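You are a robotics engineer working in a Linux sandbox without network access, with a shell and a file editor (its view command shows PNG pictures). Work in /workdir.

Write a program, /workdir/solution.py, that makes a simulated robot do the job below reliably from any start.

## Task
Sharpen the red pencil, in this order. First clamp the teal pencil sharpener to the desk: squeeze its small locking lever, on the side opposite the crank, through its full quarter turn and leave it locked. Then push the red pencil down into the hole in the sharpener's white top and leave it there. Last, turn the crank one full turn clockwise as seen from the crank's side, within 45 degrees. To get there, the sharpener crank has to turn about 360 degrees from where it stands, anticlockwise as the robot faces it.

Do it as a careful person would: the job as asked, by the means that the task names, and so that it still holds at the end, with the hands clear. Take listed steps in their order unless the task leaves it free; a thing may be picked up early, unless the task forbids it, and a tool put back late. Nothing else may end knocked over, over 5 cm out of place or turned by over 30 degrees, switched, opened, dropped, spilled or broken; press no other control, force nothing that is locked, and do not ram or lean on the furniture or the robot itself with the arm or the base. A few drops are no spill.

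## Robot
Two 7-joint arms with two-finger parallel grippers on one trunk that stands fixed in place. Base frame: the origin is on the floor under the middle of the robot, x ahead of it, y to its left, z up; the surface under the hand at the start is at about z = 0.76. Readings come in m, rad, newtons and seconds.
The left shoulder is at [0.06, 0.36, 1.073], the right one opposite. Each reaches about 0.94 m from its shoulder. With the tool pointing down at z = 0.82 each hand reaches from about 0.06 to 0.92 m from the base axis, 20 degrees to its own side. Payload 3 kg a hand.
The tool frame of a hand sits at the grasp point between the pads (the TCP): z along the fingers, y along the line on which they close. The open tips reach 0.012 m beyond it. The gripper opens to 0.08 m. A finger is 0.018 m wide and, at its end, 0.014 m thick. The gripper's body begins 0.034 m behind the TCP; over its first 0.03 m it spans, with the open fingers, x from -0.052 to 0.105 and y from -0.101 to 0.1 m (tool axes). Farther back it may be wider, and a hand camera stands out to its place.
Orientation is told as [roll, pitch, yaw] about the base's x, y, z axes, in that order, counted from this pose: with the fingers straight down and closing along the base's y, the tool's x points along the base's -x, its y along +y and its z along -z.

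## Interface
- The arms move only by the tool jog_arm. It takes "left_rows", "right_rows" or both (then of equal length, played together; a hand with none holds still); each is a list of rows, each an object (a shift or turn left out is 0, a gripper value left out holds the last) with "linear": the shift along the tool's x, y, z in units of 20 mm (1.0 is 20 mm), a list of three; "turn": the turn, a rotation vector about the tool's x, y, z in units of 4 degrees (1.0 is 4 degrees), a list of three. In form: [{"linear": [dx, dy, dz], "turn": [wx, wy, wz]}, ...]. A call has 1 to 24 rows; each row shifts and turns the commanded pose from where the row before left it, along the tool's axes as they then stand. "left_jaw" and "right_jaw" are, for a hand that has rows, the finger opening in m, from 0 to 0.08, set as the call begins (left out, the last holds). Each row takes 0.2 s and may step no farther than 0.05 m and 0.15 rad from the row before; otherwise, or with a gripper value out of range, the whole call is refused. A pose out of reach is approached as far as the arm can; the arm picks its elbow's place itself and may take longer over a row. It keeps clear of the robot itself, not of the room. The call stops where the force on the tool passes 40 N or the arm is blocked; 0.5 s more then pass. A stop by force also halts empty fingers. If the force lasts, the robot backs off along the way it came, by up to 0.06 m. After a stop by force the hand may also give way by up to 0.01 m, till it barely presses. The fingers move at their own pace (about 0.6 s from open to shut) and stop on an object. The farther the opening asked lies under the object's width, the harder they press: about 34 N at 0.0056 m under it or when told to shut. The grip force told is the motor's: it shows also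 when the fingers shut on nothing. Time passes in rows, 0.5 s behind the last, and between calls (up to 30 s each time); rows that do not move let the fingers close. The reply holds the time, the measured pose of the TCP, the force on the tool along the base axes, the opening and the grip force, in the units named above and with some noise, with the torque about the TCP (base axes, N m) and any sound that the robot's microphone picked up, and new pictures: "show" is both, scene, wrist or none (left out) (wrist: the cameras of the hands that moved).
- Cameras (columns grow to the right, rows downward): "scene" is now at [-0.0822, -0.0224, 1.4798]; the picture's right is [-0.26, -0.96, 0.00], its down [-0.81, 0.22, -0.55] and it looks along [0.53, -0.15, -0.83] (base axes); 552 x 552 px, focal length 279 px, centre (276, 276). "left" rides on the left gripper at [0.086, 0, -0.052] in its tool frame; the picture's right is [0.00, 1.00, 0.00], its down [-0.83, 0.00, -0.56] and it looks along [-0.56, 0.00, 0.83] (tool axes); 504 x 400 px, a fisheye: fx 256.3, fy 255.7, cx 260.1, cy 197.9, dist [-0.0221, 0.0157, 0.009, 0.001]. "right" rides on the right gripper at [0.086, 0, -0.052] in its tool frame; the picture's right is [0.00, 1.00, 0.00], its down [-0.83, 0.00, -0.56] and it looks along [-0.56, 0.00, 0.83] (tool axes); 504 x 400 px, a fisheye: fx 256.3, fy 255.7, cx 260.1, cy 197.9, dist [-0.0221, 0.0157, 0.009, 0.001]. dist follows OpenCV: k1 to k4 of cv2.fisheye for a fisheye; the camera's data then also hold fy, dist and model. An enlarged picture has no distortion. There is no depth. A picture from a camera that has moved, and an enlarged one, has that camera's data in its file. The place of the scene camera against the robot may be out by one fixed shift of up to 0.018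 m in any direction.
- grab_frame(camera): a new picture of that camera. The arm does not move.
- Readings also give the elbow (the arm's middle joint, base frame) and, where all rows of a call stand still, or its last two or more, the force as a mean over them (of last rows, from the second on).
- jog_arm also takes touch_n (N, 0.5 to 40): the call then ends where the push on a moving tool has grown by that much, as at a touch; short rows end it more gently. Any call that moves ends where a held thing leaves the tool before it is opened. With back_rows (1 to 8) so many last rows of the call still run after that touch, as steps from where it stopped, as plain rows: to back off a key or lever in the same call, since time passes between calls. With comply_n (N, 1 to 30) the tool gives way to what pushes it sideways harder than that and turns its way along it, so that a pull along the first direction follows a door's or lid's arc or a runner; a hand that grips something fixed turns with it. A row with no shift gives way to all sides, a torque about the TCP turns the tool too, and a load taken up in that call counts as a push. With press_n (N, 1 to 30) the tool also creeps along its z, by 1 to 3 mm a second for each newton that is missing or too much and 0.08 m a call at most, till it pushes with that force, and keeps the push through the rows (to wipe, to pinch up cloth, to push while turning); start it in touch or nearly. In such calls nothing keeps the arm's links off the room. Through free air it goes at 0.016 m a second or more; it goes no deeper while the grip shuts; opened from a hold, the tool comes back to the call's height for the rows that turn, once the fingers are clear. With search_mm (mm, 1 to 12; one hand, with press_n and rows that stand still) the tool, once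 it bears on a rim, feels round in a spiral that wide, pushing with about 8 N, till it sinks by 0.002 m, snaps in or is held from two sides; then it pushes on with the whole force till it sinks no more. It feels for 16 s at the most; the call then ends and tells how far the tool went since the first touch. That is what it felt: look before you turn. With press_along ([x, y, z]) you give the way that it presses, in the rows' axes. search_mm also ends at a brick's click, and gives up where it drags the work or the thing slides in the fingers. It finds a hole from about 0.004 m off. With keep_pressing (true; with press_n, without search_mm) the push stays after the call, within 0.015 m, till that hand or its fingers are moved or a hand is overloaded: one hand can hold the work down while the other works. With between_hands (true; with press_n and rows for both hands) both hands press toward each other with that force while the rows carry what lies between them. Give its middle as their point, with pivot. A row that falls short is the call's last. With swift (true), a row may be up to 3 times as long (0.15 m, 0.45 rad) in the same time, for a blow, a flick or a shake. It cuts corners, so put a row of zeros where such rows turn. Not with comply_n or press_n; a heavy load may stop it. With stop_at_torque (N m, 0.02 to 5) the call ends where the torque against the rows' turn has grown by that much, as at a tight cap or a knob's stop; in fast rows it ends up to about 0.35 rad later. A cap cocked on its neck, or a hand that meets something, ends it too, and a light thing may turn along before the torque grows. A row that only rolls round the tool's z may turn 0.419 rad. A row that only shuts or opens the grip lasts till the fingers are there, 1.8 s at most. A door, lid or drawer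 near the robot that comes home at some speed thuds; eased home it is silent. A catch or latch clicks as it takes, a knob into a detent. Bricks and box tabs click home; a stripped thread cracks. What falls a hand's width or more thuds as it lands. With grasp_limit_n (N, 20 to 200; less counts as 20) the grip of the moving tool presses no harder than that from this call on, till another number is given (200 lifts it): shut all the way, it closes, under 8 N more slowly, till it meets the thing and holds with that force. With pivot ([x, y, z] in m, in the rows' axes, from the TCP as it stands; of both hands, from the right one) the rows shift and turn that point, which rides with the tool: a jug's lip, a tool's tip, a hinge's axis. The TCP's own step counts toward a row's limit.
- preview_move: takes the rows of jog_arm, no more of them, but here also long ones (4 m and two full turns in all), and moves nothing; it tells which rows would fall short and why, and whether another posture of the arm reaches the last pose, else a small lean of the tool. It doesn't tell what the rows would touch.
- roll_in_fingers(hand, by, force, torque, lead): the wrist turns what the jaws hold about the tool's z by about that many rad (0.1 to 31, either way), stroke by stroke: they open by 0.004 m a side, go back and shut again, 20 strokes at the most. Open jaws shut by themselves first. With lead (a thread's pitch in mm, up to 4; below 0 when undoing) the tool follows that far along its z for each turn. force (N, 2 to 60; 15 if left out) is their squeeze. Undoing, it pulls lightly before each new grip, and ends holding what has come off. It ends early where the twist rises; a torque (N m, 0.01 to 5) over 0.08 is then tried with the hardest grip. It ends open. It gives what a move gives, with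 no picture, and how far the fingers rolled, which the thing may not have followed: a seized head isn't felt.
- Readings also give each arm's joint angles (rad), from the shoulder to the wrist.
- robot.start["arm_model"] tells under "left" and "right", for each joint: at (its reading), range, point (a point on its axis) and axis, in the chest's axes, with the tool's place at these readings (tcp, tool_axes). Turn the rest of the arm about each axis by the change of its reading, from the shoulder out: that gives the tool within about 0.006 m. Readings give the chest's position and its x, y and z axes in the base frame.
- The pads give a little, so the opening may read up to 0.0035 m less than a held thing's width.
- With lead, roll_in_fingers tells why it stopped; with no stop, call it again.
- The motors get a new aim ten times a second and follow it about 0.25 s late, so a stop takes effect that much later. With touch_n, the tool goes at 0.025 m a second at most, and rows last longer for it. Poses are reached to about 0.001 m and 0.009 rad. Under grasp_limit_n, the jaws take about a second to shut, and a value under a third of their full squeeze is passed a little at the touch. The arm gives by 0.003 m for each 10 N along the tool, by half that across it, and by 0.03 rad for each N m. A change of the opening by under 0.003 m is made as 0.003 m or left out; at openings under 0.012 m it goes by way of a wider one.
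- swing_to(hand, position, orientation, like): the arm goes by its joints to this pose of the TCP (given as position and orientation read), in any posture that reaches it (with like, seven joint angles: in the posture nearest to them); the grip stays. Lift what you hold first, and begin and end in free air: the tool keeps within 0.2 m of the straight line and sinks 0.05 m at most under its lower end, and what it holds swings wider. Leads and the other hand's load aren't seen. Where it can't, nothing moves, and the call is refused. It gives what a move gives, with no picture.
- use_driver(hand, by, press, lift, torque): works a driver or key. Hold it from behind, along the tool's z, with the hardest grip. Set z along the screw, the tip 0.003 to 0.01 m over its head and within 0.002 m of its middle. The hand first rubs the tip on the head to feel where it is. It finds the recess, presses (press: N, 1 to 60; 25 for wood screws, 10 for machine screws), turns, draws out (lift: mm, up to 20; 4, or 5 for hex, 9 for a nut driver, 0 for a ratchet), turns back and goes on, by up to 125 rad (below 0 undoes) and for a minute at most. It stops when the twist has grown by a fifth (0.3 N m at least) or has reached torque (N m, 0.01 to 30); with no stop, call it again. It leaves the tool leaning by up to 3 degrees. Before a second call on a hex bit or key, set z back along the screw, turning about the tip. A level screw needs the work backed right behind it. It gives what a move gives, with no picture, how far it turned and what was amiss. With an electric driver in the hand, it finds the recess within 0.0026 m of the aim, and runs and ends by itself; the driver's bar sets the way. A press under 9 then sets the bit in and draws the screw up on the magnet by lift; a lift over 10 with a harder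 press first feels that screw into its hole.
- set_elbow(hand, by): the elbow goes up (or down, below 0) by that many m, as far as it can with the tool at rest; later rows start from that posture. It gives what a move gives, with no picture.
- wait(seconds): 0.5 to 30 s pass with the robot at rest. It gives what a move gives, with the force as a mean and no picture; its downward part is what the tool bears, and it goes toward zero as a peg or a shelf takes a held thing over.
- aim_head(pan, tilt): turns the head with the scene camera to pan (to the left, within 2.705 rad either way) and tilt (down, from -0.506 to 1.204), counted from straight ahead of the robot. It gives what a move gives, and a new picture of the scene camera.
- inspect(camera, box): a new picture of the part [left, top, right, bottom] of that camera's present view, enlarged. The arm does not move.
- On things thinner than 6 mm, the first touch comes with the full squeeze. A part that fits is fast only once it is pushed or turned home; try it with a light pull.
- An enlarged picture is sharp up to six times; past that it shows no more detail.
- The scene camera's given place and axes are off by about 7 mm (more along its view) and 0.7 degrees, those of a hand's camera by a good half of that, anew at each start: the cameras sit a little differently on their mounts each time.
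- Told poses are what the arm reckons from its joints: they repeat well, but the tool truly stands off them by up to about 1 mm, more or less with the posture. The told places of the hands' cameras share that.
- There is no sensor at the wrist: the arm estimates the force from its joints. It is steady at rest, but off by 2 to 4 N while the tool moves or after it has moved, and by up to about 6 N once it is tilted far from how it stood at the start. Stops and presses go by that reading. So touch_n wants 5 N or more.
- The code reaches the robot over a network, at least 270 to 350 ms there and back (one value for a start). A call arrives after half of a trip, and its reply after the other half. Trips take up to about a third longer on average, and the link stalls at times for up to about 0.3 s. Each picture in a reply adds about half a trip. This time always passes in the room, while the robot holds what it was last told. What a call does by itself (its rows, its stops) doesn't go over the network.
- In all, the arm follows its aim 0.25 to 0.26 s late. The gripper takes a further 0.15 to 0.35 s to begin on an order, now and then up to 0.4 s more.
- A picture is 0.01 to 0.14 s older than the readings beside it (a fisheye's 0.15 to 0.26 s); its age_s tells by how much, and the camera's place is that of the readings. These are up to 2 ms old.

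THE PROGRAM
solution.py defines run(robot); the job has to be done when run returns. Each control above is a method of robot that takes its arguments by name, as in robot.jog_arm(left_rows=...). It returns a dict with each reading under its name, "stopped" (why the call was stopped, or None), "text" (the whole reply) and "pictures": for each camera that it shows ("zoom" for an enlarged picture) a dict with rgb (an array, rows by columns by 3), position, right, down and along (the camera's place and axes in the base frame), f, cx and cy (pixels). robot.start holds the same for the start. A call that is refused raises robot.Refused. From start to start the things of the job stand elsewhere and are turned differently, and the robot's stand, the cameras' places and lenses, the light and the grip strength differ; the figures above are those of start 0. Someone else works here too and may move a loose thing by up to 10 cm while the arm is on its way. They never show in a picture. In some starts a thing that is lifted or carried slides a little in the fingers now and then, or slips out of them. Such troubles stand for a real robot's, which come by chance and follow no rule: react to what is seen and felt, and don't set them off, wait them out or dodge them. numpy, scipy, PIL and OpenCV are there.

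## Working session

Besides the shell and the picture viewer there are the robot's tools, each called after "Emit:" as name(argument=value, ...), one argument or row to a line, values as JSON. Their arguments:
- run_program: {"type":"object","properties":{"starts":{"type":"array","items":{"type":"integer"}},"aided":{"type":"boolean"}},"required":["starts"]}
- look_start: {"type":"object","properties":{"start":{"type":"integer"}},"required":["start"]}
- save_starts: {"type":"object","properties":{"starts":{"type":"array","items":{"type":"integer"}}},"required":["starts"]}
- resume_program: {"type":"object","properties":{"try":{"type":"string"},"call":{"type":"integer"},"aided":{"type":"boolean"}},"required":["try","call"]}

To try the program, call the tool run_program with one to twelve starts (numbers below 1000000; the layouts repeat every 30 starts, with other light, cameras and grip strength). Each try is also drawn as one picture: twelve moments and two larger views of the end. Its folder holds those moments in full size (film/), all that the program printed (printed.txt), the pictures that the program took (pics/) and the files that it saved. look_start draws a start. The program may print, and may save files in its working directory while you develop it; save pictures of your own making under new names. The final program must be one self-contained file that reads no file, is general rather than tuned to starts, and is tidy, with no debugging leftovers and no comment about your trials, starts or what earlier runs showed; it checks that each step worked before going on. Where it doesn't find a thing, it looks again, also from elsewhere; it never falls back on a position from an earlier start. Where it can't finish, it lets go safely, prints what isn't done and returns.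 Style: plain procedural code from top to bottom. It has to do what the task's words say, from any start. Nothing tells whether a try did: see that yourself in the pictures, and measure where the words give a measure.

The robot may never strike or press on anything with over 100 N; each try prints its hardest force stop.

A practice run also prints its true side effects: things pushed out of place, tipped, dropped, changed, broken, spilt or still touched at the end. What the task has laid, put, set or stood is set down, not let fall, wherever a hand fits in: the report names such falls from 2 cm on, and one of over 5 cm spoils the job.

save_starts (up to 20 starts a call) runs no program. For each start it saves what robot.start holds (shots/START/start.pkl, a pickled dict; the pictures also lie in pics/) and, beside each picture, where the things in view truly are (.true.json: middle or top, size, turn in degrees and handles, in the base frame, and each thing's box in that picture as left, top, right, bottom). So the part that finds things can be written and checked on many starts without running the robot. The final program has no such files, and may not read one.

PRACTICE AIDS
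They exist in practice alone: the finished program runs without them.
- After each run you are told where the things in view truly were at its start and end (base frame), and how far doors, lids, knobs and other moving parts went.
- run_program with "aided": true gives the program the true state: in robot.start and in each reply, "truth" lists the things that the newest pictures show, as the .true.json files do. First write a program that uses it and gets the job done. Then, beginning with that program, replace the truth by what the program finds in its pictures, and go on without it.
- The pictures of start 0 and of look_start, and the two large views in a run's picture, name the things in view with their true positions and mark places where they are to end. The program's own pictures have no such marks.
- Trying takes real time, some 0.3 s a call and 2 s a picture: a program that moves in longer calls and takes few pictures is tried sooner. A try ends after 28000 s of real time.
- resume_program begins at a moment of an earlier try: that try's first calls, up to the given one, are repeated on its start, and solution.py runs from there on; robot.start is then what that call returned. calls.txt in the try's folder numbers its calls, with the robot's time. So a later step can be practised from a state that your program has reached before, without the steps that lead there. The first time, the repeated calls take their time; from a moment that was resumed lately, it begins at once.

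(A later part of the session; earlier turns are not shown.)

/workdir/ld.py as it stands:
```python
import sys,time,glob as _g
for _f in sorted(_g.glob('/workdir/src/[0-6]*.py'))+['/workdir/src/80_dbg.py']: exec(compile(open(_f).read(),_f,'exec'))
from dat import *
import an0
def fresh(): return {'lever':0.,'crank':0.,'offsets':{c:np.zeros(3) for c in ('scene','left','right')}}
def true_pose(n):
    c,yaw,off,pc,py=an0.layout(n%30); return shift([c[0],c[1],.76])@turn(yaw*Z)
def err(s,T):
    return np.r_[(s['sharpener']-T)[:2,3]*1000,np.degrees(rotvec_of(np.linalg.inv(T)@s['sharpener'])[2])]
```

Emit:
run_program(
  starts=[91,111,117,93,14,2],
  aided=true,
)

```text
start 91: the program ran to its end; ended at 148 s after 51 calls; force stops 0; side effects: none; picture: runs/026_start91/film.png
truly, at the start (base frame, m): suction lever middle [0.68, -0.117, 0.803], turned to 0.0 degrees (shut 0.0, open 90.0); coloured pencil middle [0.415, -0.289, 0.763], turned -111.0 degrees; sharpener hole top [0.636, -0.126, 0.845], turned -79.0 degrees; sharpener crank middle [0.585, -0.136, 0.851], turned to 0.0 degrees (shut 0.0, open 360.0); desk lamp middle [0.865, 0.025, 0.988], turned -20.0 degrees; coloured pencil middle [0.45, -0.451, 0.763], turned 90.0 degrees; pencil sharpener middle [0.636, -0.126, 0.82], turned -79.0 degrees; reading record card middle [0.56, -0.345, 0.76], turned -90.0 degrees; scribbled card middle [0.6, 0.26, 0.76], its own corners [[0.544, 0.309, 0.76], [0.583, 0.188, 0.76], [0.656, 0.211, 0.76], [0.617, 0.332, 0.76]], 100% lying open; notepad middle [0.56, -0.49, 0.764], turned -88.0 degrees; coloured pencil middle [0.38, -0.501, 0.763], turned 90.0 degrees; shavings tray middle [0.634, -0.115, 0.789], turned -79.0 degrees; rubber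 stamp middle [0.67, -0.27, 0.799], turned -78.0 degrees; dial middle [0.74, -0.16, 0.808], turned to 0.0 degrees (shut 0.0, open 355.0); music box lid middle [0.699, -0.6, 0.85], turned to -0.0 degrees (shut 0.0, open 100.0); felt board eraser middle [0.555, -0.61, 0.776], turned 8.0 degrees
truly, at the end (base frame, m): suction lever middle [0.636, -0.058, 0.782], turned to 90.0 degrees (shut 0.0, open 90.0); coloured pencil middle [0.415, -0.289, 0.763], turned -111.0 degrees; sharpener hole top [0.61, -0.1, 0.845], turned -57.0 degrees; sharpener crank middle [0.566, -0.128, 0.851], turned to -0.0 degrees (shut 0.0, open 360.0); the mystery of the old mill cover middle [0.462, 0.468, 0.804], turned to -0.0 degrees (shut 0.0, open 178.0); coloured pencil middle [0.45, -0.451, 0.763], turned 90.0 degrees; coloured pencil middle [0.38, -0.501, 0.763], turned 90.0 degrees; paperback book middle [0.462, 0.468, 0.799], turned -49.0 degrees; hattie and the kite cover middle [0.46, 0.466, 0.794], turned to -0.0 degrees (shut 0.0, open 178.0); tied bunch of flowers middle [0.326, 0.658, 0.993], turned 0.0 degrees; paperback book middle [0.46, 0.466, 0.787], turned -49.0 degrees; paperback book middle [0.46, 0.466, 0.778], turned -49.0 degrees; puzzle club cover middle [0.459, 0.465, 0.775], turned to -0.0 degrees (shut 0.0, open 178.0); paperback book middle [0.459, 0.465, 0.772], turned -48.0 degrees; the lilac summer cover middle [0.458, 0.464, 0.769], turned to -0.0 degrees (shut 0.0, open 178.0); paperback book middle [0.457, 0.464, 0.764], turned -49.0 degrees
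truly, parts that move: suction lever turns from 0 (shut) to 90 (open) degrees: 0 at the start, 0 to 90 on the way, 90 at the end; sharpener crank turns from 0 (shut) to 360 (open) degrees: 0 at the start, 0 to 0 on the way, -0 at the end; dial turns from 0 (shut) to 355 (open) degrees: 0 at the start, 0 to 0 on the way, 0 at the end; music box lid turns from 0 (shut) to 100 (open) degrees: -0 at the start, -0 to -0 on the way, -0 at the end; the mystery of the old mill cover turns from 0 (shut) to 178 (open) degrees: -0 at the start, -0 to -0 on the way, -0 at the end; hattie and the kite cover turns from 0 (shut) to 178 (open) degrees: -0 at the start, -0 to -0 on the way, -0 at the end; puzzle club cover turns from 0 (shut) to 178 (open) degrees: -0 at the start, -0 to -0 on the way, -0 at the end; the lilac summer cover turns from 0 (shut) to 178 (open) degrees: -0 at the start, -0 to -0 on the way, -0 at the end
6 true [ 636. -126.] -79 0
6 true [ 636. -126.] -79 0
6 move left 0.7222 z[-0.26  0.   -0.97] yaw11
56 moved [1.8, -2.4, 4.0] [0.0, -0.0, ([0.61, -0.1, 0.82], -57.0, 0)]
67 true [ 610. -100.] -57 0
67 lever 1.003 left 0.02982 z[-0.66 -0.24 -0.71] yaw53
79 push 1.05 deskB0.3 arm0.2 room0.2 z[ 0.68  0.39 -0.62] yaw63 [0.42 1.06 0.02 1.1  0.96 1.24 1.08]
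92 holding [-3.7, 0.0, 24.6] [0.0, -0.0, ([0.61, -0.1, 0.82], -57.0, 0)]
98 pushed 1.3 [1.0, -2.3, 7.2] [ 1.06 -1.04  4.02] [-3.6, 0.0, 24.5]
107 pressed True [0.6, -1.1, 18.5] [ 2.26 -0.74 -0.08] [90.0, -0.0, ([0.61, -0.1, 0.82], -57.0, 0)]
126 true [ 610. -100.] -57 90
126 nudge left 0.5625 z[ 0.54  0.45 -0.71] yaw-107
139 stopped left stopped in row 10 (left hand): the force on the tool changed by as much as was asked; the commanded pose now lies on the row's line, as far along as the tool got [0.5, 0.0, 1.2]
139 nudged True 3.171 [0.5, 0.0, 1.2]
148 true [ 610. -100.] -57 90
Not done: putting the pencil in, turning the crank (end).

start 111: the program ran to its end; ended at 96 s after 40 calls; force stops 0; side effects: none; picture: runs/026_start111/film.png
truly, at the start (base frame, m): suction lever middle [0.688, 0.111, 0.803], turned to 0.0 degrees (shut 0.0, open 90.0); coloured pencil middle [0.335, -0.021, 0.763], turned 86.0 degrees; sharpener hole top [0.643, 0.109, 0.845], turned -87.0 degrees; sharpener crank middle [0.591, 0.107, 0.851], turned to 0.0 degrees (shut 0.0, open 360.0); the mystery of the old mill cover middle [0.462, 0.468, 0.804], turned to -0.0 degrees (shut 0.0, open 178.0); paperback book middle [0.462, 0.468, 0.799], turned -49.0 degrees; hattie and the kite cover middle [0.46, 0.466, 0.794], turned to -0.0 degrees (shut 0.0, open 178.0); paperback book middle [0.46, 0.466, 0.787], turned -49.0 degrees; scribbled card middle [0.6, 0.26, 0.76], its own corners [[0.544, 0.309, 0.76], [0.583, 0.188, 0.76], [0.656, 0.211, 0.76], [0.617, 0.332, 0.76]], 100% lying open; paperback book middle [0.46, 0.466, 0.778], turned -49.0 degrees; tied bunch of flowers middle [0.326, 0.658, 0.993], turned 0.0 degrees; puzzle club cover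 middle [0.459, 0.465, 0.775], turned to -0.0 degrees (shut 0.0, open 178.0); paperback book middle [0.459, 0.465, 0.772], turned -48.0 degrees; pencil sharpener middle [0.643, 0.109, 0.82], turned -87.0 degrees; the lilac summer cover middle [0.458, 0.464, 0.769], turned to -0.0 degrees (shut 0.0, open 178.0); paperback book middle [0.457, 0.464, 0.764], turned -49.0 degrees
truly, at the end (base frame, m): suction lever middle [0.686, 0.139, 0.782], turned to 90.0 degrees (shut 0.0, open 90.0); coloured pencil middle [0.335, -0.021, 0.763], turned 86.0 degrees; sharpener hole top [0.644, 0.113, 0.845], turned -83.0 degrees; sharpener crank middle [0.592, 0.106, 0.851], turned to 0.0 degrees (shut 0.0, open 360.0); the mystery of the old mill cover middle [0.462, 0.468, 0.804], turned to -0.0 degrees (shut 0.0, open 178.0); coloured pencil middle [0.45, -0.451, 0.763], turned 90.0 degrees; paperback book middle [0.462, 0.468, 0.799], turned -49.0 degrees; coloured pencil middle [0.38, -0.501, 0.763], turned 90.0 degrees; hattie and the kite cover middle [0.46, 0.466, 0.794], turned to -0.0 degrees (shut 0.0, open 178.0); tied bunch of flowers middle [0.326, 0.658, 0.993], turned 0.0 degrees; paperback book middle [0.46, 0.466, 0.787], turned -49.0 degrees; paperback book middle [0.46, 0.466, 0.778], turned -49.0 degrees; puzzle club cover middle [0.459, 0.465, 0.775], turned to -0.0 degrees (shut 0.0, open 178.0); paperback book middle [0.459, 0.465, 0.772], turned -48.0 degrees; the lilac summer cover middle [0.458, 0.464, 0.769], turned to -0.0 degrees (shut 0.0, open 178.0); paperback book middle [0.457, 0.464, 0.764], turned -49.0 degrees
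truly, parts that move: suction lever turns from 0 (shut) to 90 (open) degrees: 0 at the start, 0 to 90 on the way, 90 at the end; sharpener crank turns from 0 (shut) to 360 (open) degrees: 0 at the start, 0 to 0 on the way, 0 at the end; the mystery of the old mill cover turns from 0 (shut) to 178 (open) degrees: -0 at the start, -0 to -0 on the way, -0 at the end; hattie and the kite cover turns from 0 (shut) to 178 (open) degrees: -0 at the start, -0 to -0 on the way, -0 at the end; puzzle club cover turns from 0 (shut) to 178 (open) degrees: -0 at the start, -0 to -0 on the way, -0 at the end; the lilac summer cover turns from 0 (shut) to 178 (open) degrees: -0 at the start, -0 to -0 on the way, -0 at the end; dial turns from 0 (shut) to 355 (open) degrees: 0 at the start, 0 to 0 on the way, 0 at the end
6 true [643. 109.] -87 0
6 true [643. 109.] -87 0
6 lever 2.894 left 0.0687 z[-0.54 -0.45 -0.71] yaw43
25 push 3.173 elb0.2 desk0.2 arm1.7 roomB0.8 z[ 0.51  0.42 -0.75] yaw19 [0.22 1.1  0.02 0.93 0.56 1.57 0.32]
37 holding [-7.1, -3.0, 25.6] [0.0, -0.0, ([0.643, 0.109, 0.82], -87.0, 0)]
43 pushed 3 [-3.1, -4.5, 8.7] [-1.03 -5.17  2.93] [-2.3, 4.2, 24.2]
53 pressed True [-9.7, -0.3, 20.6] [-1.03 -4.27 -1.57] [90.0, -0.0, ([0.644, 0.113, 0.82], -83.0, 0)]
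71 true [644. 113.] -83 90
71 nudge left 0.5625 z[ 0.38  0.32 -0.87] yaw-133
86 stopped left stopped in row 14 (left hand): the force on the tool changed by as much as was asked; the commanded pose now lies on the row's line, as far along as the tool got [2.0, 3.8, 0.1]
86 nudged True 8.188 [2.0, 3.8, 0.1]
95 true [644. 113.] -83 90
Not done: putting the pencil in, turning the crank (end).

start 117: the program ran to its end; ended at 146 s after 50 calls; force stops 0; side effects: none; picture: runs/026_start117/film.png
truly, at the start (base frame, m): suction lever middle [0.619, 0.02, 0.803], turned to 0.0 degrees (shut 0.0, open 90.0); coloured pencil middle [0.31, -0.078, 0.763], turned 61.0 degrees; sharpener hole top [0.653, -0.009, 0.845], turned 49.0 degrees; sharpener crank middle [0.692, -0.043, 0.851], turned to 0.0 degrees (shut 0.0, open 360.0); rubber stamp middle [0.72, -0.27, 0.799], turned -78.0 degrees; reading record card middle [0.61, -0.345, 0.76], turned -90.0 degrees; pencil sharpener middle [0.653, -0.009, 0.82], turned 49.0 degrees; dial middle [0.79, -0.16, 0.808], turned to 0.0 degrees (shut 0.0, open 355.0); coloured pencil middle [0.5, -0.451, 0.763], turned 90.0 degrees; scribbled card middle [0.65, 0.26, 0.76], its own corners [[0.594, 0.309, 0.76], [0.633, 0.188, 0.76], [0.706, 0.211, 0.76], [0.667, 0.332, 0.76]], 100% lying open; reading timer middle [0.79, -0.16, 0.777], turned -90.0 degrees; shavings tray middle [0.646, -0.017, 0.789], turned 49.0 degrees; notepad middle [0.61, -0.49, 0.764], turned -88.0 degrees; ink pad middle [0.784, -0.37, 0.767], turned 0.0 degrees; coin middle [0.73, -0.46, 0.761], turned 0.0 degrees; coloured pencil middle [0.43, -0.501, 0.763], turned 90.0 degrees
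truly, at the end (base frame, m): suction lever middle [0.587, 0.048, 0.782], turned to 90.0 degrees (shut 0.0, open 90.0); coloured pencil middle [0.31, -0.078, 0.763], turned 61.0 degrees; sharpener hole top [0.626, 0.018, 0.845], turned 27.0 degrees; sharpener crank middle [0.65, -0.028, 0.851], turned to 0.0 degrees (shut 0.0, open 360.0); coloured pencil middle [0.43, -0.501, 0.763], turned 90.0 degrees; tied bunch of flowers middle [0.376, 0.658, 0.993], turned 0.0 degrees; the mystery of the old mill cover middle [0.512, 0.468, 0.804], turned to -0.0 degrees (shut 0.0, open 178.0); coloured pencil middle [0.5, -0.451, 0.763], turned 90.0 degrees; paperback book middle [0.512, 0.468, 0.799], turned -49.0 degrees; hattie and the kite cover middle [0.51, 0.466, 0.794], turned to -0.0 degrees (shut 0.0, open 178.0); paperback book middle [0.51, 0.466, 0.787], turned -49.0 degrees; paperback book middle [0.51, 0.466, 0.778], turned -49.0 degrees; puzzle club cover middle [0.509, 0.465, 0.775], turned to -0.0 degrees (shut 0.0, open 178.0); paperback book middle [0.509, 0.465, 0.772], turned -48.0 degrees; the lilac summer cover middle [0.508, 0.464, 0.769], turned to -0.0 degrees (shut 0.0, open 178.0); paperback book middle [0.507, 0.464, 0.764], turned -49.0 degrees
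truly, parts that move: suction lever turns from 0 (shut) to 90 (open) degrees: 0 at the start, 0 to 90 on the way, 90 at the end; sharpener crank turns from 0 (shut) to 360 (open) degrees: 0 at the start, 0 to 0 on the way, 0 at the end; dial turns from 0 (shut) to 355 (open) degrees: 0 at the start, 0 to 0 on the way, 0 at the end; the mystery of the old mill cover turns from 0 (shut) to 178 (open) degrees: -0 at the start, -0 to -0 on the way, -0 at the end; hattie and the kite cover turns from 0 (shut) to 178 (open) degrees: -0 at the start, -0 to -0 on the way, -0 at the end; puzzle club cover turns from 0 (shut) to 178 (open) degrees: -0 at the start, -0 to -0 on the way, -0 at the end; the lilac summer cover turns from 0 (shut) to 178 (open) degrees: -0 at the start, -0 to -0 on the way, -0 at the end
6 true [653.  -9.] 49 0
6 true [653.  -9.] 49 0
6 move left 0.7222 z[ 0.26  0.   -0.97] yaw-41
54 moved [-2.0, -0.2, -2.3] [-0.0, 0.0, ([0.626, 0.018, 0.82], 27.0, 0)]
64 true [626.  18.] 27 0
64 lever 0.3685 left 0.001133 z[-0.81  0.3  -0.5 ] yaw97
77 push 0.4825 desk0.2 z[ 0.68 -0.16 -0.71] yaw85 [0.35 0.48 0.01 2.08 1.47 0.61 0.46]
89 holding [-5.8, -4.3, 24.2] [0.0, 0.0, ([0.626, 0.018, 0.82], 27.0, 0)]
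94 pushed 0.9 [-0.6, 5.6, 5.9] [0.98 3.22 2.91] [-5.6, -4.3, 24.0]
103 pressed True [-7.1, 8.1, 19.7] [-0.02  3.62 -2.39] [90.0, 0.0, ([0.626, 0.018, 0.82], 27.0, 0)]
121 true [626.  18.] 27 90
121 nudge left 0.5625 z[ 0.09 -0.49 -0.87] yaw-143
137 stopped left stopped in row 14 (left hand): the force on the tool changed by as much as was asked; the commanded pose now lies on the row's line, as far along as the tool got [1.2, 1.1, -0.2]
137 nudged True 7.256 [1.2, 1.1, -0.2]
146 true [626.  18.] 27 90
Not done: putting the pencil in, turning the crank (end).

start 93: the program ran to its end; ended at 93 s after 40 calls; force stops 0; side effects: none; picture: runs/026_start93/film.png
truly, at the start (base frame, m): suction lever middle [0.627, -0.045, 0.803], turned to 0.0 degrees (shut 0.0, open 90.0); coloured pencil middle [0.39, 0.052, 0.763], turned -156.0 degrees; sharpener hole top [0.658, -0.013, 0.845], turned 136.0 degrees; sharpener crank middle [0.694, 0.024, 0.851], turned to 0.0 degrees (shut 0.0, open 360.0); scribbled card middle [0.65, 0.21, 0.76], its own corners [[0.594, 0.259, 0.76], [0.633, 0.138, 0.76], [0.706, 0.161, 0.76], [0.667, 0.282, 0.76]], 100% lying open; pencil sharpener middle [0.658, -0.013, 0.82], turned 136.0 degrees; shavings tray middle [0.666, -0.021, 0.789], turned 136.0 degrees; rubber stamp middle [0.72, -0.32, 0.799], turned -78.0 degrees; the mystery of the old mill cover middle [0.512, 0.418, 0.804], turned to -0.0 degrees (shut 0.0, open 178.0); reading record card middle [0.61, -0.395, 0.76], turned -90.0 degrees; paperback book middle [0.512, 0.418, 0.799], turned -49.0 degrees; hattie and the kite cover middle [0.51, 0.416, 0.794], turned to -0.0 degrees (shut 0.0, open 178.0); paperback book middle [0.51,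 0.416, 0.787], turned -49.0 degrees; dial middle [0.79, -0.21, 0.808], turned to 0.0 degrees (shut 0.0, open 355.0); paperback book middle [0.51, 0.416, 0.778], turned -49.0 degrees; puzzle club cover middle [0.509, 0.415, 0.775], turned to -0.0 degrees (shut 0.0, open 178.0)
truly, at the end (base frame, m): suction lever middle [0.645, -0.062, 0.782], turned to 90.0 degrees (shut 0.0, open 90.0); coloured pencil middle [0.39, 0.052, 0.763], turned -156.0 degrees; sharpener hole top [0.659, -0.014, 0.845], turned 138.0 degrees; sharpener crank middle [0.694, 0.024, 0.851], turned to -0.0 degrees (shut 0.0, open 360.0); tied bunch of flowers middle [0.376, 0.608, 0.993], turned 0.0 degrees; the mystery of the old mill cover middle [0.512, 0.418, 0.804], turned to -0.0 degrees (shut 0.0, open 178.0); paperback book middle [0.512, 0.418, 0.799], turned -49.0 degrees; hattie and the kite cover middle [0.51, 0.416, 0.794], turned to -0.0 degrees (shut 0.0, open 178.0); paperback book middle [0.51, 0.416, 0.787], turned -49.0 degrees; paperback book middle [0.51, 0.416, 0.778], turned -49.0 degrees; puzzle club cover middle [0.509, 0.415, 0.775], turned to -0.0 degrees (shut 0.0, open 178.0); paperback book middle [0.509, 0.415, 0.772], turned -48.0 degrees; the lilac summer cover middle [0.508, 0.414, 0.769], turned to -0.0 degrees (shut 0.0, open 178.0); coloured pencil middle [0.43, -0.551, 0.763], turned 90.0 degrees; coloured pencil middle [0.5, -0.501, 0.763], turned 90.0 degrees; paperback book middle [0.507, 0.414, 0.764], turned -49.0 degrees
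truly, parts that move: suction lever turns from 0 (shut) to 90 (open) degrees: 0 at the start, 0 to 90 on the way, 90 at the end; sharpener crank turns from 0 (shut) to 360 (open) degrees: 0 at the start, 0 to 0 on the way, -0 at the end; the mystery of the old mill cover turns from 0 (shut) to 178 (open) degrees: -0 at the start, -0 to -0 on the way, -0 at the end; hattie and the kite cover turns from 0 (shut) to 178 (open) degrees: -0 at the start, -0 to -0 on the way, -0 at the end; dial turns from 0 (shut) to 355 (open) degrees: 0 at the start, 0 to 0 on the way, 0 at the end; puzzle club cover turns from 0 (shut) to 178 (open) degrees: -0 at the start, -0 to -0 on the way, -0 at the end; the lilac summer cover turns from 0 (shut) to 178 (open) degrees: -0 at the start, -0 to -0 on the way, -0 at the end; ink pad lid turns from 0 (shut) to 180 (open) degrees: 180 at the start, 180 to 180 on the way, 180 at the end
6 true [658. -13.] 136 0
6 true [658. -13.] 136 0
6 lever 0.5612 right 0 z[-0.81 -0.3  -0.5 ] yaw-114
25 push 0.6155 arm0.5 z[ 0.51  0.16 -0.84] yaw30 [ 0.54  0.46  0.05  2.12  1.33  0.26 -1.13]
37 holding [-8.9, 2.8, 24.2] [0.0, -0.0, ([0.658, -0.013, 0.82], 135.0, 0)]
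42 pushed -0.7 [-4.1, 2.4, 2.0] [-1.32  2.28  3.66] [-4.5, -2.4, 24.8]
51 pressed True [-4.4, -0.9, 16.4] [-0.22  0.68 -0.84] [90.0, -0.0, ([0.659, -0.014, 0.82], 138.0, 0)]
69 true [659. -14.] 138 90
69 nudge left 0.5625 z[-0.38 -0.32 -0.87] yaw-92
83 stopped left stopped in row 14 (left hand): the force on the tool changed by as much as was asked; the commanded pose now lies on the row's line, as far along as the tool got [0.0, 0.9, -0.9]
83 nudged True 7.937 [0.0, 0.9, -0.9]
93 true [659. -14.] 138 90
Not done: putting the pencil in, turning the crank (end).

start 14: the program ran to its end; ended at 145 s after 53 calls; force stops 0; side effects: none; picture: runs/026_start14/film.png
truly, at the start (base frame, m): suction lever middle [0.668, 0.003, 0.803], turned to 0.0 degrees (shut 0.0, open 90.0); coloured pencil middle [0.288, -0.11, 0.763], turned -114.0 degrees; sharpener hole top [0.625, 0.016, 0.845], turned -107.0 degrees; sharpener crank middle [0.575, 0.031, 0.851], turned to 0.0 degrees (shut 0.0, open 360.0); pencil sharpener middle [0.625, 0.016, 0.82], turned -107.0 degrees; scribbled card middle [0.6, 0.26, 0.76], its own corners [[0.544, 0.309, 0.76], [0.583, 0.188, 0.76], [0.656, 0.211, 0.76], [0.617, 0.332, 0.76]], 100% lying open; dial middle [0.74, -0.16, 0.808], turned to 0.0 degrees (shut 0.0, open 355.0); the mystery of the old mill cover middle [0.462, 0.468, 0.804], turned to -0.0 degrees (shut 0.0, open 178.0); rubber stamp middle [0.67, -0.27, 0.799], turned -78.0 degrees; paperback book middle [0.462, 0.468, 0.799], turned -49.0 degrees; shavings tray middle [0.628, 0.027, 0.789], turned -107.0 degrees; hattie and the kite cover middle [0.46, 0.466, 0.794], turned to -0.0 degrees (shut 0.0, open 178.0); paperback book middle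 [0.46, 0.466, 0.787], turned -49.0 degrees; paperback book middle [0.46, 0.466, 0.778], turned -49.0 degrees; puzzle club cover middle [0.459, 0.465, 0.775], turned to -0.0 degrees (shut 0.0, open 178.0); reading timer middle [0.74, -0.16, 0.777], turned -90.0 degrees
truly, at the end (base frame, m): suction lever middle [0.647, 0.031, 0.782], turned to 90.0 degrees (shut 0.0, open 90.0); coloured pencil middle [0.288, -0.11, 0.763], turned -114.0 degrees; sharpener hole top [0.598, 0.042, 0.845], turned -128.0 degrees; sharpener crank middle [0.557, 0.074, 0.851], turned to 0.0 degrees (shut 0.0, open 360.0); coloured pencil middle [0.45, -0.451, 0.763], turned 90.0 degrees; the mystery of the old mill cover middle [0.462, 0.468, 0.804], turned to -0.0 degrees (shut 0.0, open 178.0); coloured pencil middle [0.38, -0.501, 0.763], turned 90.0 degrees; paperback book middle [0.462, 0.468, 0.799], turned -49.0 degrees; hattie and the kite cover middle [0.46, 0.466, 0.794], turned to -0.0 degrees (shut 0.0, open 178.0); tied bunch of flowers middle [0.326, 0.658, 0.993], turned 0.0 degrees; paperback book middle [0.46, 0.466, 0.787], turned -49.0 degrees; paperback book middle [0.46, 0.466, 0.778], turned -49.0 degrees; puzzle club cover middle [0.459, 0.465, 0.775], turned to -0.0 degrees (shut 0.0, open 178.0); paperback book middle [0.459, 0.465, 0.772], turned -48.0 degrees; the lilac summer cover middle [0.458, 0.464, 0.769], turned to -0.0 degrees (shut 0.0, open 178.0); paperback book middle [0.457, 0.464, 0.764], turned -49.0 degrees
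truly, parts that move: suction lever turns from 0 (shut) to 90 (open) degrees: 0 at the start, 0 to 90 on the way, 90 at the end; sharpener crank turns from 0 (shut) to 360 (open) degrees: 0 at the start, 0 to 0 on the way, 0 at the end; dial turns from 0 (shut) to 355 (open) degrees: 0 at the start, 0 to 0 on the way, 0 at the end; the mystery of the old mill cover turns from 0 (shut) to 178 (open) degrees: -0 at the start, -0 to -0 on the way, -0 at the end; hattie and the kite cover turns from 0 (shut) to 178 (open) degrees: -0 at the start, -0 to -0 on the way, -0 at the end; puzzle club cover turns from 0 (shut) to 178 (open) degrees: -0 at the start, -0 to -0 on the way, -0 at the end; the lilac summer cover turns from 0 (shut) to 178 (open) degrees: -0 at the start, -0 to -0 on the way, -0 at the end; ink pad lid turns from 0 (shut) to 180 (open) degrees: 180 at the start, 180 to 180 on the way, 180 at the end
5 true [625.  16.] -107 0
5 true [625.  16.] -107 0
5 move left 0.7232 z[-0.26  0.   -0.97] yaw-17
54 moved [-1.8, -1.2, -1.0] [0.0, 0.0, ([0.598, 0.042, 0.82], -129.0, 0)]
62 true [598.  42.] -129 0
62 lever 1.409 right 0.05595 z[-0.81  0.3  -0.5 ] yaw-59
74 push 1.533 deskB0.3 arm0.4 roomB0.5 z[ 0.68 -0.39 -0.62] yaw-69 [ 0.33  0.73 -0.    1.67  1.07  1.12  0.84]
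86 holding [-7.1, 2.1, 24.6] [0.0, 0.0, ([0.598, 0.042, 0.82], -129.0, 0)]
91 pushed 0.8 [0.1, -8.5, 11.5] [ 1.84 -3.75  5.22] [-4.3, 1.2, 23.7]
102 pressed True [2.7, -7.0, 18.0] [ 3.74 -2.75 -2.68] [90.0, 0.0, ([0.599, 0.042, 0.82], -128.0, 0)]
120 true [599.  42.] -128 90
120 nudge left 0.5625 z[ 0.12  0.7  -0.71] yaw-138
135 nudged False 7.831 [3.6, 3.3, -1.4]
144 true [598.  42.] -128 90
Not done: putting the pencil in, turning the crank (end).

start 2: the program ran to its end; ended at 99 s after 42 calls; force stops 0; side effects: none; picture: runs/026_start2/film.png
truly, at the start (base frame, m): suction lever middle [0.631, 0.045, 0.803], turned to 0.0 degrees (shut 0.0, open 90.0); coloured pencil middle [0.328, -0.179, 0.763], turned 156.0 degrees; sharpener hole top [0.637, 0.089, 0.845], turned 173.0 degrees; sharpener crank middle [0.644, 0.141, 0.851], turned to 0.0 degrees (shut 0.0, open 360.0); pencil sharpener middle [0.637, 0.089, 0.82], turned 173.0 degrees; rubber stamp middle [0.67, -0.22, 0.799], turned -78.0 degrees; dial middle [0.74, -0.11, 0.808], turned to 0.0 degrees (shut 0.0, open 355.0); scribbled card middle [0.6, 0.31, 0.76], its own corners [[0.544, 0.359, 0.76], [0.583, 0.238, 0.76], [0.656, 0.261, 0.76], [0.617, 0.382, 0.76]], 100% lying open; reading timer middle [0.74, -0.11, 0.777], turned -90.0 degrees; reading record card middle [0.56, -0.295, 0.76], turned -90.0 degrees
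truly, at the end (base frame, m): suction lever middle [0.665, 0.045, 0.782], turned to 90.0 degrees (shut 0.0, open 90.0); coloured pencil middle [0.328, -0.179, 0.763], turned 156.0 degrees; sharpener hole top [0.642, 0.089, 0.845], turned -178.0 degrees; sharpener crank middle [0.64, 0.141, 0.851], turned to 0.0 degrees (shut 0.0, open 360.0); coloured pencil middle [0.38, -0.451, 0.763], turned 90.0 degrees; coloured pencil middle [0.45, -0.401, 0.763], turned 90.0 degrees; the mystery of the old mill cover middle [0.462, 0.518, 0.804], turned to -0.0 degrees (shut 0.0, open 178.0); paperback book middle [0.462, 0.518, 0.799], turned -49.0 degrees; hattie and the kite cover middle [0.46, 0.516, 0.794], turned to -0.0 degrees (shut 0.0, open 178.0); paperback book middle [0.46, 0.516, 0.787], turned -49.0 degrees; notepad middle [0.56, -0.44, 0.764], turned -88.0 degrees; paperback book middle [0.46, 0.516, 0.778], turned -49.0 degrees; puzzle club cover middle [0.459, 0.515, 0.775], turned to -0.0 degrees (shut 0.0, open 178.0); felt board eraser middle [0.555, -0.56, 0.776], turned 8.0 degrees; paperback book middle [0.459, 0.515, 0.772], turned -48.0 degrees; the lilac summer cover middle [0.458, 0.514, 0.769], turned to -0.0 degrees (shut 0.0, open 178.0)
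truly, parts that move: suction lever turns from 0 (shut) to 90 (open) degrees: 0 at the start, 0 to 90 on the way, 90 at the end; sharpener crank turns from 0 (shut) to 360 (open) degrees: 0 at the start, 0 to 0 on the way, 0 at the end; dial turns from 0 (shut) to 355 (open) degrees: 0 at the start, 0 to 0 on the way, 0 at the end; the mystery of the old mill cover turns from 0 (shut) to 178 (open) degrees: -0 at the start, -0 to -0 on the way, -0 at the end; hattie and the kite cover turns from 0 (shut) to 178 (open) degrees: -0 at the start, -0 to -0 on the way, -0 at the end; puzzle club cover turns from 0 (shut) to 178 (open) degrees: -0 at the start, -0 to -0 on the way, -0 at the end; the lilac summer cover turns from 0 (shut) to 178 (open) degrees: -0 at the start, -0 to -0 on the way, -0 at the end; ink pad lid turns from 0 (shut) to 180 (open) degrees: 180 at the start, 180 to 180 on the way, 180 at the end
6 true [637.  89.] 173 0
6 true [637.  89.] 173 0
6 lever 0.6273 right 0 z[-0.81  0.3  -0.5 ] yaw-117
27 push 0.8772 shp0.2 desk0.2 arm0.4 z[ 0.53 -0.   -0.85] yaw83 [ 0.55  0.56  0.04  1.93  1.02  0.47 -1.76]
38 holding [-8.0, 0.5, 25.4] [0.0, -0.0, ([0.637, 0.089, 0.82], 173.0, 0)]
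44 pushed -0.1 [-3.6, 2.5, 9.0] [0.63 2.13 5.76] [5.2, -5.1, 24.3]
55 pressed True [-5.1, 2.6, 16.4] [ 2.33  1.13 -2.84] [90.0, 0.0, ([0.642, 0.089, 0.82], -178.0, 0)]
74 true [642.  89.] -178 90
74 nudge left 0.5625 z[-0.38  0.32 -0.87] yaw-128
89 stopped left stopped in row 13 (left hand): the force on the tool changed by as much as was asked; the commanded pose now lies on the row's line, as far along as the tool got [0.7, -0.3, -0.1]
89 nudged True 7.564 [0.7, -0.3, -0.1]
98 true [642.  89.] -178 90
Not done: putting the pencil in, turning the crank (end).
```

```bash
cd /workdir && for n in 14 2 91; do echo == $n; grep -n "" runs/026_start$n/calls.txt | tail -14 | cut -c1-220; done; tail -14 runs/026_start14/trace.txt | cut -c1-130; echo; tail -14 runs/026_start91/trace.txt | cut -c1-130
```

```text
== 14
40:40 105.6 s jog_arm
41:41 108.0 s jog_arm
42:42 113.2 s jog_arm
43:43 115.6 s jog_arm
44:44 120.2 s jog_arm
45:45 120.5 s grab_frame
46:46 126.8 s jog_arm
47:47 128.8 s jog_arm
48:48 131.7 s jog_arm
49:49 135.3 s jog_arm
50:50 136.8 s jog_arm
51:51 139.2 s jog_arm
52:52 144.0 s jog_arm
53:53 144.3 s grab_frame
== 2
29:29 58.5 s jog_arm
30:30 61.0 s jog_arm
31:31 66.6 s jog_arm
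32:32 69.0 s jog_arm
33:33 74.0 s jog_arm
34:34 74.3 s grab_frame
35:35 80.7 s jog_arm
36:36 82.7 s jog_arm
37:37 85.7 s jog_arm
38:38 89.2 s jog_arm
39:39 90.6 s jog_arm
40:40 93.0 s jog_arm
41:41 98.1 s jog_arm
42:42 98.4 s grab_frame
== 91
38:38 111.0 s jog_arm
39:39 113.5 s jog_arm
40:40 118.4 s jog_arm
41:41 120.9 s jog_arm
42:42 125.5 s jog_arm
43:43 125.8 s grab_frame
44:44 130.7 s jog_arm
45:45 132.8 s jog_arm
46:46 135.8 s jog_arm
47:47 138.7 s jog_arm
48:48 140.2 s jog_arm
49:49 142.7 s jog_arm
50:50 147.6 s jog_arm
51:51 148.0 s grab_frame
102.2 | [595.3  47.2 893.3] [  0.4 -60.9 -59.4] F[-4.2, 1.7, 25.7] T[0.0, 0.03, 0.41] w0.0 J[0.379, 0.384, 0.089, 2.173, 2.211, 0.
104.0 | [595.3  47.2 893.3] [  0.4 -60.9 -59.4] F[-5.1, 1.7, 26.0] T[-0.01, 0.03, 0.38] w0.0 J[0.379, 0.384, 0.089, 2.175, 2.211, 
105.6 | [595.4  47.4 901.6] [ -0.3 -60.  -58.6] F[-1.0, -0.1, 0.1] T[0.16, -0.02, 0.07] w0.0 J[0.38, 0.363, 0.094, 2.176, 2.182, 0
108.0 | [595.5  47.4 901.7] [ -0.3 -60.  -58.6] F[-1.0, 0.0, 0.0] T[0.16, -0.01, 0.07] w0.0 J[0.38, 0.363, 0.094, 2.176, 2.182, 0.
113.2 | [595.   46.8 901.8] [ -0.3 -60.  -58.7] F[-0.6, -1.1, 0.7] T[0.17, 0.14, 0.21] w0.0 J[0.382, 0.361, 0.094, 2.176, 2.182, 0
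115.6 | [568.8  91.7 931.5] [ -0.3 -60.  -58.6] F[0.5, -0.4, 0.3] T[0.14, 0.01, 0.11] w0.0 J[0.337, 0.195, 0.075, 2.34, 2.103, 0.6
120.2 | [ 379.2  309.9 1121.8] [ 0.2 -0.1  0.1] F[-0.7, 0.1, 0.4] T[0.06, -0.12, -0.05] w0.0 J[-0.197, -0.791, 0.288, 2.611, 0.206
126.8 | [647.7  85.8 968.1] [  -0.4  -45.3 -137.8] F[-2.1, -2.6, -0.8] T[-0.1, 0.0, -0.32] w0.0 J[-0.003, 0.716, 0.347, 1.386, 0.4
128.8 | [647.5  85.1 899.8] [   0.2  -44.8 -138.3] F[-4.5, -1.4, 0.4] T[0.04, -0.43, 0.03] w0.0 J[0.007, 0.799, 0.34, 1.419, 0.415
131.7 | [638.2  76.6 860.3] [   0.1  -44.8 -137.7] F[-1.2, -1.3, -2.4] T[-0.11, 0.14, -0.23] w0.0 J[0.017, 0.84, 0.344, 1.463, 0.4
135.3 | [631.4  71.8 861.1] [   0.1  -44.6 -137.5] F[3.6, 3.3, -1.4] T[0.02, -0.17, -0.16] w0.0 J[0.019, 0.819, 0.349, 1.499, 0.42
136.8 | [644.4  81.5 858.8] [   0.2  -45.1 -138.5] F[-4.1, -3.0, -0.7] T[-0.03, -0.45, -0.15] w0.0 J[0.012, 0.866, 0.344, 1.421, 0
139.2 | [676.4 110.8 900.2] [   0.1  -45.1 -138.4] F[-3.1, -3.7, -1.8] T[0.0, -0.12, -0.25] w0.0 J[-0.017, 0.887, 0.335, 1.264, 0.
144.0 | [ 381.   310.5 1121.2] [-0.2  0.1  0.3] F[-1.5, -0.7, -0.3] T[0.14, -0.11, -0.14] w0.0 J[-0.134, -0.771, 0.234, 2.609, 0.1

107.4 | [641.9 -37.7 799.4] [-1.2 52.1 62. ] F[0.6, -1.1, 18.5] T[0.14, -0.12, 0.07] w0.0 J[0.424, 0.955, -0.019, 1.414, 1.059, 1.
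109.5 | [639.5 -37.2 809.8] [-0.4 51.8 62.6] F[0.7, 0.5, 2.0] T[0.17, -0.05, 0.01] w0.0 J[0.428, 0.927, -0.021, 1.436, 1.049, 1.15
111.0 | [640.2 -37.7 809.7] [-0.3 51.8 62.6] F[0.5, 0.7, 1.5] T[0.03, -0.05, 0.1] w0.0 J[0.428, 0.927, -0.019, 1.435, 1.049, 1.159
113.5 | [661.6   4.5 847. ] [-0.3 51.8 62.6] F[-0.2, -0.3, 1.8] T[0.08, -0.27, 0.13] w0.0 J[0.37, 0.867, -0.045, 1.438, 1.007, 1.2
118.4 | [ 378.1  309.3 1119. ] [ 0.  -0.1  0.1] F[-0.7, -1.0, 1.0] T[0.07, -0.09, -0.12] w0.0 J[0.344, -0.77, -0.154, 2.625, -0.11
120.9 | [ 378.3  308.7 1119.1] [0.  0.  0.2] F[-0.8, -0.9, 1.0] T[0.09, -0.15, -0.12] w0.0 J[0.344, -0.766, -0.154, 2.621, -0.11, 
125.5 | [ 378.4  308.8 1119. ] [0.  0.  0.2] F[-0.2, -1.1, 0.3] T[0.1, -0.11, -0.06] w0.0 J[0.344, -0.766, -0.152, 2.621, -0.11, 1
130.7 | [630.6 -36.8 970.9] [   0.1  -45.  -107.1] F[0.1, -1.1, 0.7] T[0.11, 0.0, 0.0] w0.0 J[0.663, 0.543, -0.26, 1.674, 1.07, 1.
132.8 | [628.4 -37.  899.9] [   0.1  -45.2 -107.1] F[0.2, -1.2, 0.8] T[0.27, -0.17, 0.07] w0.0 J[0.634, 0.649, -0.213, 1.677, 1.13
135.8 | [626.  -49.9 859.3] [  -0.1  -44.7 -106.9] F[0.3, -0.8, 0.5] T[0.08, 0.0, 0.07] w0.0 J[0.658, 0.733, -0.213, 1.642, 1.175,
138.7 | [624.4 -53.5 860.1] [  -0.1  -44.7 -106.9] F[0.5, 0.0, 1.2] T[0.11, 0.04, 0.01] w0.0 J[0.658, 0.731, -0.206, 1.642, 1.173,
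140.2 | [629.2 -36.7 858.2] [   0.   -45.2 -107. ] F[0.6, -1.4, 0.5] T[0.08, -0.15, -0.03] w0.0 J[0.632, 0.728, -0.208, 1.655, 1.1
142.7 | [641.7   4.2 900.7] [  -0.1  -45.1 -106.9] F[-0.2, -0.5, -0.4] T[0.0, -0.06, 0.01] w0.0 J[0.586, 0.639, -0.239, 1.691, 1.1
147.6 | [ 379.3  309.6 1120.4] [-0.3  0.   0.2] F[0.5, -1.4, 0.3] T[0.16, 0.05, 0.01] w0.0 J[0.372, -0.77, -0.18, 2.62, -0.126, 1.
```

```bash
cd /workdir && head -30 t3.py | cut -c1-220; echo ...; grep -l "true_room" *.py src/*; ls runs | tail -30; cat an0.py | cut -c1-200 | head -30; for n in 91 111 117 93 14 2; do echo == $n; tail -12 runs/025_start$n/printed.txt | cut -c1-200; done 2>/dev/null | head -70
```

```text
from ld import *
ims=[]
G=np.stack(np.meshgrid(*[np.arange(n) for n in MAP_SHAPE],indexing='ij'),-1).astype(np.float32)*MAP_CELL+MAP_CORNER+MAP_CELL/2
for n in (31,44,68,54,36,59):
    L=load(f'016_start{n}'); s=fresh(); s['solids']=HOUSING+[WEB,HANDLE,TAB]; P=[p for p in L if p['tag']=='sharp']; M=[p for p in L if p['tag']=='map']
    spot_sharpener(s,M[::4]); t=time.time()
    map_room(s,[(M[i+a],M[i+b]) for i in range(0,16,4) for a,b in itertools.combinations((1,2,3),2)])
    off=an0.layout(n%30)[2]; R=an0.room(G,off,distance_to); Tm=np.minimum.reduce(list(R.values()))
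    occ=s['room']==0
    print(n,f'{time.time()-t:.1f}s','phantoms',(occ&(Tm>0.03)).sum(),{k:(np.percentile((s['room']-R[k])[(R[k]>.02)&(R[k]<.04)&(G[...,2]>.8)&(G[...,0]<.86)],[50,90,100])*1000).round().tolist() for k in ('timer','stamp','l
    def view(ax):
        a=np.zeros(occ.max(ax).shape+(3,)); a[(Tm<0).max(ax)]=(70,70,70); a[occ.max(ax)]+=(0,150,0); a[(occ&(Tm>.03)).max(ax)]=(255,0,0); return a
    top=view(2)[::-1,::-1]; side=view(1).transpose(1,0,2)[::-1]
    ims.append(cv2.resize(np.vstack([top,np.pad(side,((2,0),(32,33),(0,0)))]),None,fx=3,fy=3,interpolation=0))
grid(ims,3,'v/a.png')
grid([p['rgb'][::-1,::-1] for p in M[::4]],2,'v/b.png')
...
solution.py
src/90_aided.py
src/92_clamp.py
018_start1
018_start14
018_start2
018_start8
019_start1
019_start2
020_start1
021_start2
022_start1
023_start14
024_start103
024_start111
024_start117
024_start90
024_start91
024_start93
024_start95
024_start96
025_start111
025_start117
025_start14
025_start2
025_start91
025_start93
026_start111
026_start117
026_start14
026_start2
026_start91
026_start93
import pickle,json,numpy as np
def layout(s):
    T={}
    for c in ['scene','left','right']:
        for t in json.load(open(f'/workdir/shots/{s}/pics/000_{c}.true.json'))['things']:
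            T.setdefault(t['name'],[]).append(t)
    c=np.array(T['sharpener hole'][0]['top']); yaw=np.radians(T['sharpener hole'][0]['yaw']-90)
    off=np.array(T['scribbled card'][0]['centre'])-[0.6,0.26,0.76] if 'scribbled card' in T else np.array(T['rubber stamp'][0]['centre'])-[0.67,-0.27,0.799]
    pen=[t for t in T['coloured pencil'] if not(t['yaw']==90 and t['centre'][1]<-0.33)][0]
    return c,yaw,off,np.array(pen['centre']),np.radians(pen['yaw'])
def start(s): return pickle.load(open(f'/workdir/shots/{s}/start.pkl','rb'))
def seg(P,a,b):
    a=np.array(a);b=np.array(b);t=np.clip((P-a)@(b-a)/((b-a)@(b-a)),0,1);return np.linalg.norm(P-a-t[...,None]*(b-a),axis=-1)
def room(P,off,distance_to):
    P=P-off
    def cyl(x,y,r,top): return distance_to([((x,y,0.76),(r,r,top-0.76),2)],P)
    return {'timer':cyl(.74,-.16,.032,.823),'stamp':cyl(.67,-.27,.03,.838),'sponge':cyl(.86,-.18,.06,.792),
     'lamp':np.minimum.reduce([cyl(.9,.12,.085,.785),seg(P,(.9,.12,.78),(.912,.163,1.03))-.012,seg(P,(.912,.163,1.03),(.83,-.05,1.19))-.01,
        seg(P,(.826,-.055,1.19),(.82,-.08,1.13))-.035, distance_to([((.82,-.095,1.10),(.072,.072,.025),2)],P)]),
     'books':cyl(.462,.468,.12,.806),'flowers':np.minimum(cyl(.326,.658,.06,.95),distance_to([((.326,.658,1.08),(.19,.105,.13),None)],P)),'box':cyl(.7,-.6,.09,.87),'pens':cyl(.93,-.28,.05,.95),'wall':
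if __name__=='__main__':
    for s in range(30):
        c,yaw,off,p,py=layout(s); print(s,(c-off)[:2].round(3),off[:2].round(2),round((np.degrees(yaw)+180)%360-180))
== 91
74 push 1.207 desk0.3 arm0.2 roomB0.6 z[ 0.53  0.29 -0.8 ] yaw-147 [ 0.47  0.99  0.03  1.16  0.71  1.12 -2.54]
88 cap 0.0573 33.3
93 pushed 1.2 [2.1, -6.4, 4.9] [ 0.82 -2.4   4.26]
109 pressed True [-5.0, 4.1, 22.2] [ 2.12  0.   -2.94] [90.0, 0.4, ([0.61, -0.084, 0.827], -56.0, 9)]
126 true {'name': 'sharpener hole', 'top': [0.606, -0.093, 0.845], 'size': [0.01, 0.01], 'yaw': -54.0} 90
138 shove [-5.4  7.6 -0.1] [0.5, -1.5, 0.7]
140 shove [-7.2  9.3 -0.4] [2.4, -2.8, 0.4]
141 shove [-9.4 12.5 -0.3] [1.7, -1.4, 1.2]
142 shove [-11.   14.3  -0.1] [2.7, -2.2, 3.5]
143 shove [-12.2  16.9   0.2] [1.7, -1.4, 3.6]
152 true {'name': 'sharpener hole', 'top': [0.601, -0.086, 0.845], 'size': [0.01, 0.01], 'yaw': -54.0} 90
Not done: putting the pencil in, turning the crank (end).
== 111
131 lever 0.7485 left 0.4541 z[-0.5   0.   -0.87] yaw40
131 push 0.06562  z[ 0.67 -0.   -0.74] yaw40 [0.22 0.95 0.   1.19 0.56 1.51 0.73]
148 pushed 1.4 [-0.3, 2.2, 3.3] [-0.15 -0.96  1.36]
159 pressed True [-1.3, 11.3, 24.0] [ 3.35  5.24 -4.84] [90.0, 0.7, ([0.622, 0.106, 0.834], -49.0, 20)]
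168 true {'name': 'sharpener hole', 'top': [0.612, 0.084, 0.845], 'size': [0.01, 0.01], 'yaw': -51.0} 90
181 shove [-4.8  6.5  0.3] [0.4, -0.2, 1.3]
182 shove [-7.2  8.9  0.3] [1.0, 0.3, 0.7]
183 shove [-8.8 10.9  0.3] [1.7, -1.5, 2.4]
184 shove [-10.5  13.6   0.2] [0.9, -1.3, 2.9]
185 shove [-12.4  16.    0.7] [2.3, -3.0, 2.6]
193 true {'name': 'sharpener hole', 'top': [0.608, 0.09, 0.845], 'size': [0.01, 0.01], 'yaw': -51.0} 90
Not done: putting the pencil in, turning the crank (end).
== 117
74 push 0.5049 arm0.4 z[ 0.51  0.16 -0.84] yaw-79 [ 0.49  0.49  0.12  2.09  1.45  0.06 -2.31]
85 cap 0.0573 20.2
90 pushed 2.2 [1.4, 5.9, 3.8] [0.88 1.79 2.06]
102 pressed True [-2.8, 6.6, 22.5] [ 0.88  0.99 -0.64] [90.0, -0.1, ([0.613, -0.009, 0.82], 28.0, 0)]
119 true {'name': 'sharpener hole', 'top': [0.613, -0.009, 0.845], 'size': [0.01, 0.01], 'yaw': 28.0} 90
131 shove [ 8.2  4.2 -0.6] [-0.4, 1.7, 0.2]
132 shove [ 9.8  5.7 -0.2] [-3.9, -1.8, 1.5]
133 shove [ 9.8  5.8 -0.5] [-13.7, -7.1, 3.7]
134 shove [ 9.9  5.7 -1.2] [-19.4, -11.4, 4.1]
136 shove [10.4  5.9 -1. ] [-27.9, -14.5, 6.8]
144 true {'name': 'sharpener hole', 'top': [0.613, -0.009, 0.845], 'size': [0.01, 0.01], 'yaw': 28.0} 90
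Not done: putting the pencil in, turning the crank (end).
== 93
25 push 0.4876 arm0.3 z[ 0.51  0.16 -0.84] yaw30 [ 0.54  0.46  0.05  2.12  1.33  0.26 -1.13]
36 cap 0.0573 21.2
41 pushed -2.3 [-5.9, 2.1, 5.4] [-1.52  1.68  2.56]
55 pressed True [-4.4, -4.2, 21.3] [ 1.28 -2.12 -2.44] [90.0, -0.1, ([0.66, -0.019, 0.823], 141.0, 4)]
72 true {'name': 'sharpener hole', 'top': [0.66, -0.015, 0.845], 'size': [0.01, 0.01], 'yaw': 140.0} 90
86 shove [ 7.4 -6.7  0.4] [0.4, 1.1, 0.4]
86 shove [ 9.2 -7.9  0.4] [-1.8, 2.7, 1.2]
88 shove [11.3 -9.7  0.6] [-1.5, 2.3, 1.2]
88 shove [ 14.  -12.    0.5] [-1.7, 1.7, 0.7]
90 shove [ 15.7 -14.    0.4] [-1.2, 1.6, 0.3]
98 true {'name': 'sharpener hole', 'top': [0.668, -0.021, 0.845], 'size': [0.01, 0.01], 'yaw': 140.0} 90
Not done: putting the pencil in, turning the crank (end).
== 14
79 push 1.202 desk0.3 arm0.7 z[ 0.53  0.29 -0.8 ] yaw-175 [ 0.38  1.    0.03  1.1   0.51  1.45 -2.92]
92 cap 0.0572 28.7
97 pushed -1.5 [-2.1, -9.1, 6.2] [ 1.25 -3.24  3.96]
113 pressed True [-4.0, 0.5, 18.8] [ 3.15  0.96 -5.64] [90.0, 0.4, ([0.592, 0.026, 0.827], -82.0, 9)]
132 true {'name': 'sharpener hole', 'top': [0.583, 0.02, 0.845], 'size': [0.01, 0.01], 'yaw': -82.0} 90
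145 shove [ 1.7 -9.4  0.6] [0.0, 0.5, -0.6]
146 shove [  1.3 -11.4   1.2] [0.0, 3.4, 1.1]
147 shove [  2.  -14.3   0.5] [0.6, 3.1, 0.9]
148 shove [  2.5 -17.7   0.6] [-0.1, 2.3, 1.1]
149 shove [  3.  -20.8   0.9] [-1.4, 2.7, 0.5]
161 true {'name': 'sharpener hole', 'top': [0.584, 0.011, 0.845], 'size': [0.01, 0.01], 'yaw': -82.0} 90
Not done: putting the pencil in, turning the crank (end).
== 2
23 push 0.859 shp0.2 desk0.2 arm0.4 z[ 0.53 -0.   -0.85] yaw83 [ 0.55  0.56  0.04  1.93  1.02  0.47 -1.76]
34 cap 0.0572 31
39 pushed 0.8 [-7.0, -0.3, 5.7] [-0.57  1.13  4.16]
56 pressed True [-4.0, -3.4, 21.2] [ 3.63 -1.77 -2.84] [90.0, 0.2, ([0.643, 0.088, 0.824], 177.0, 5)]
```

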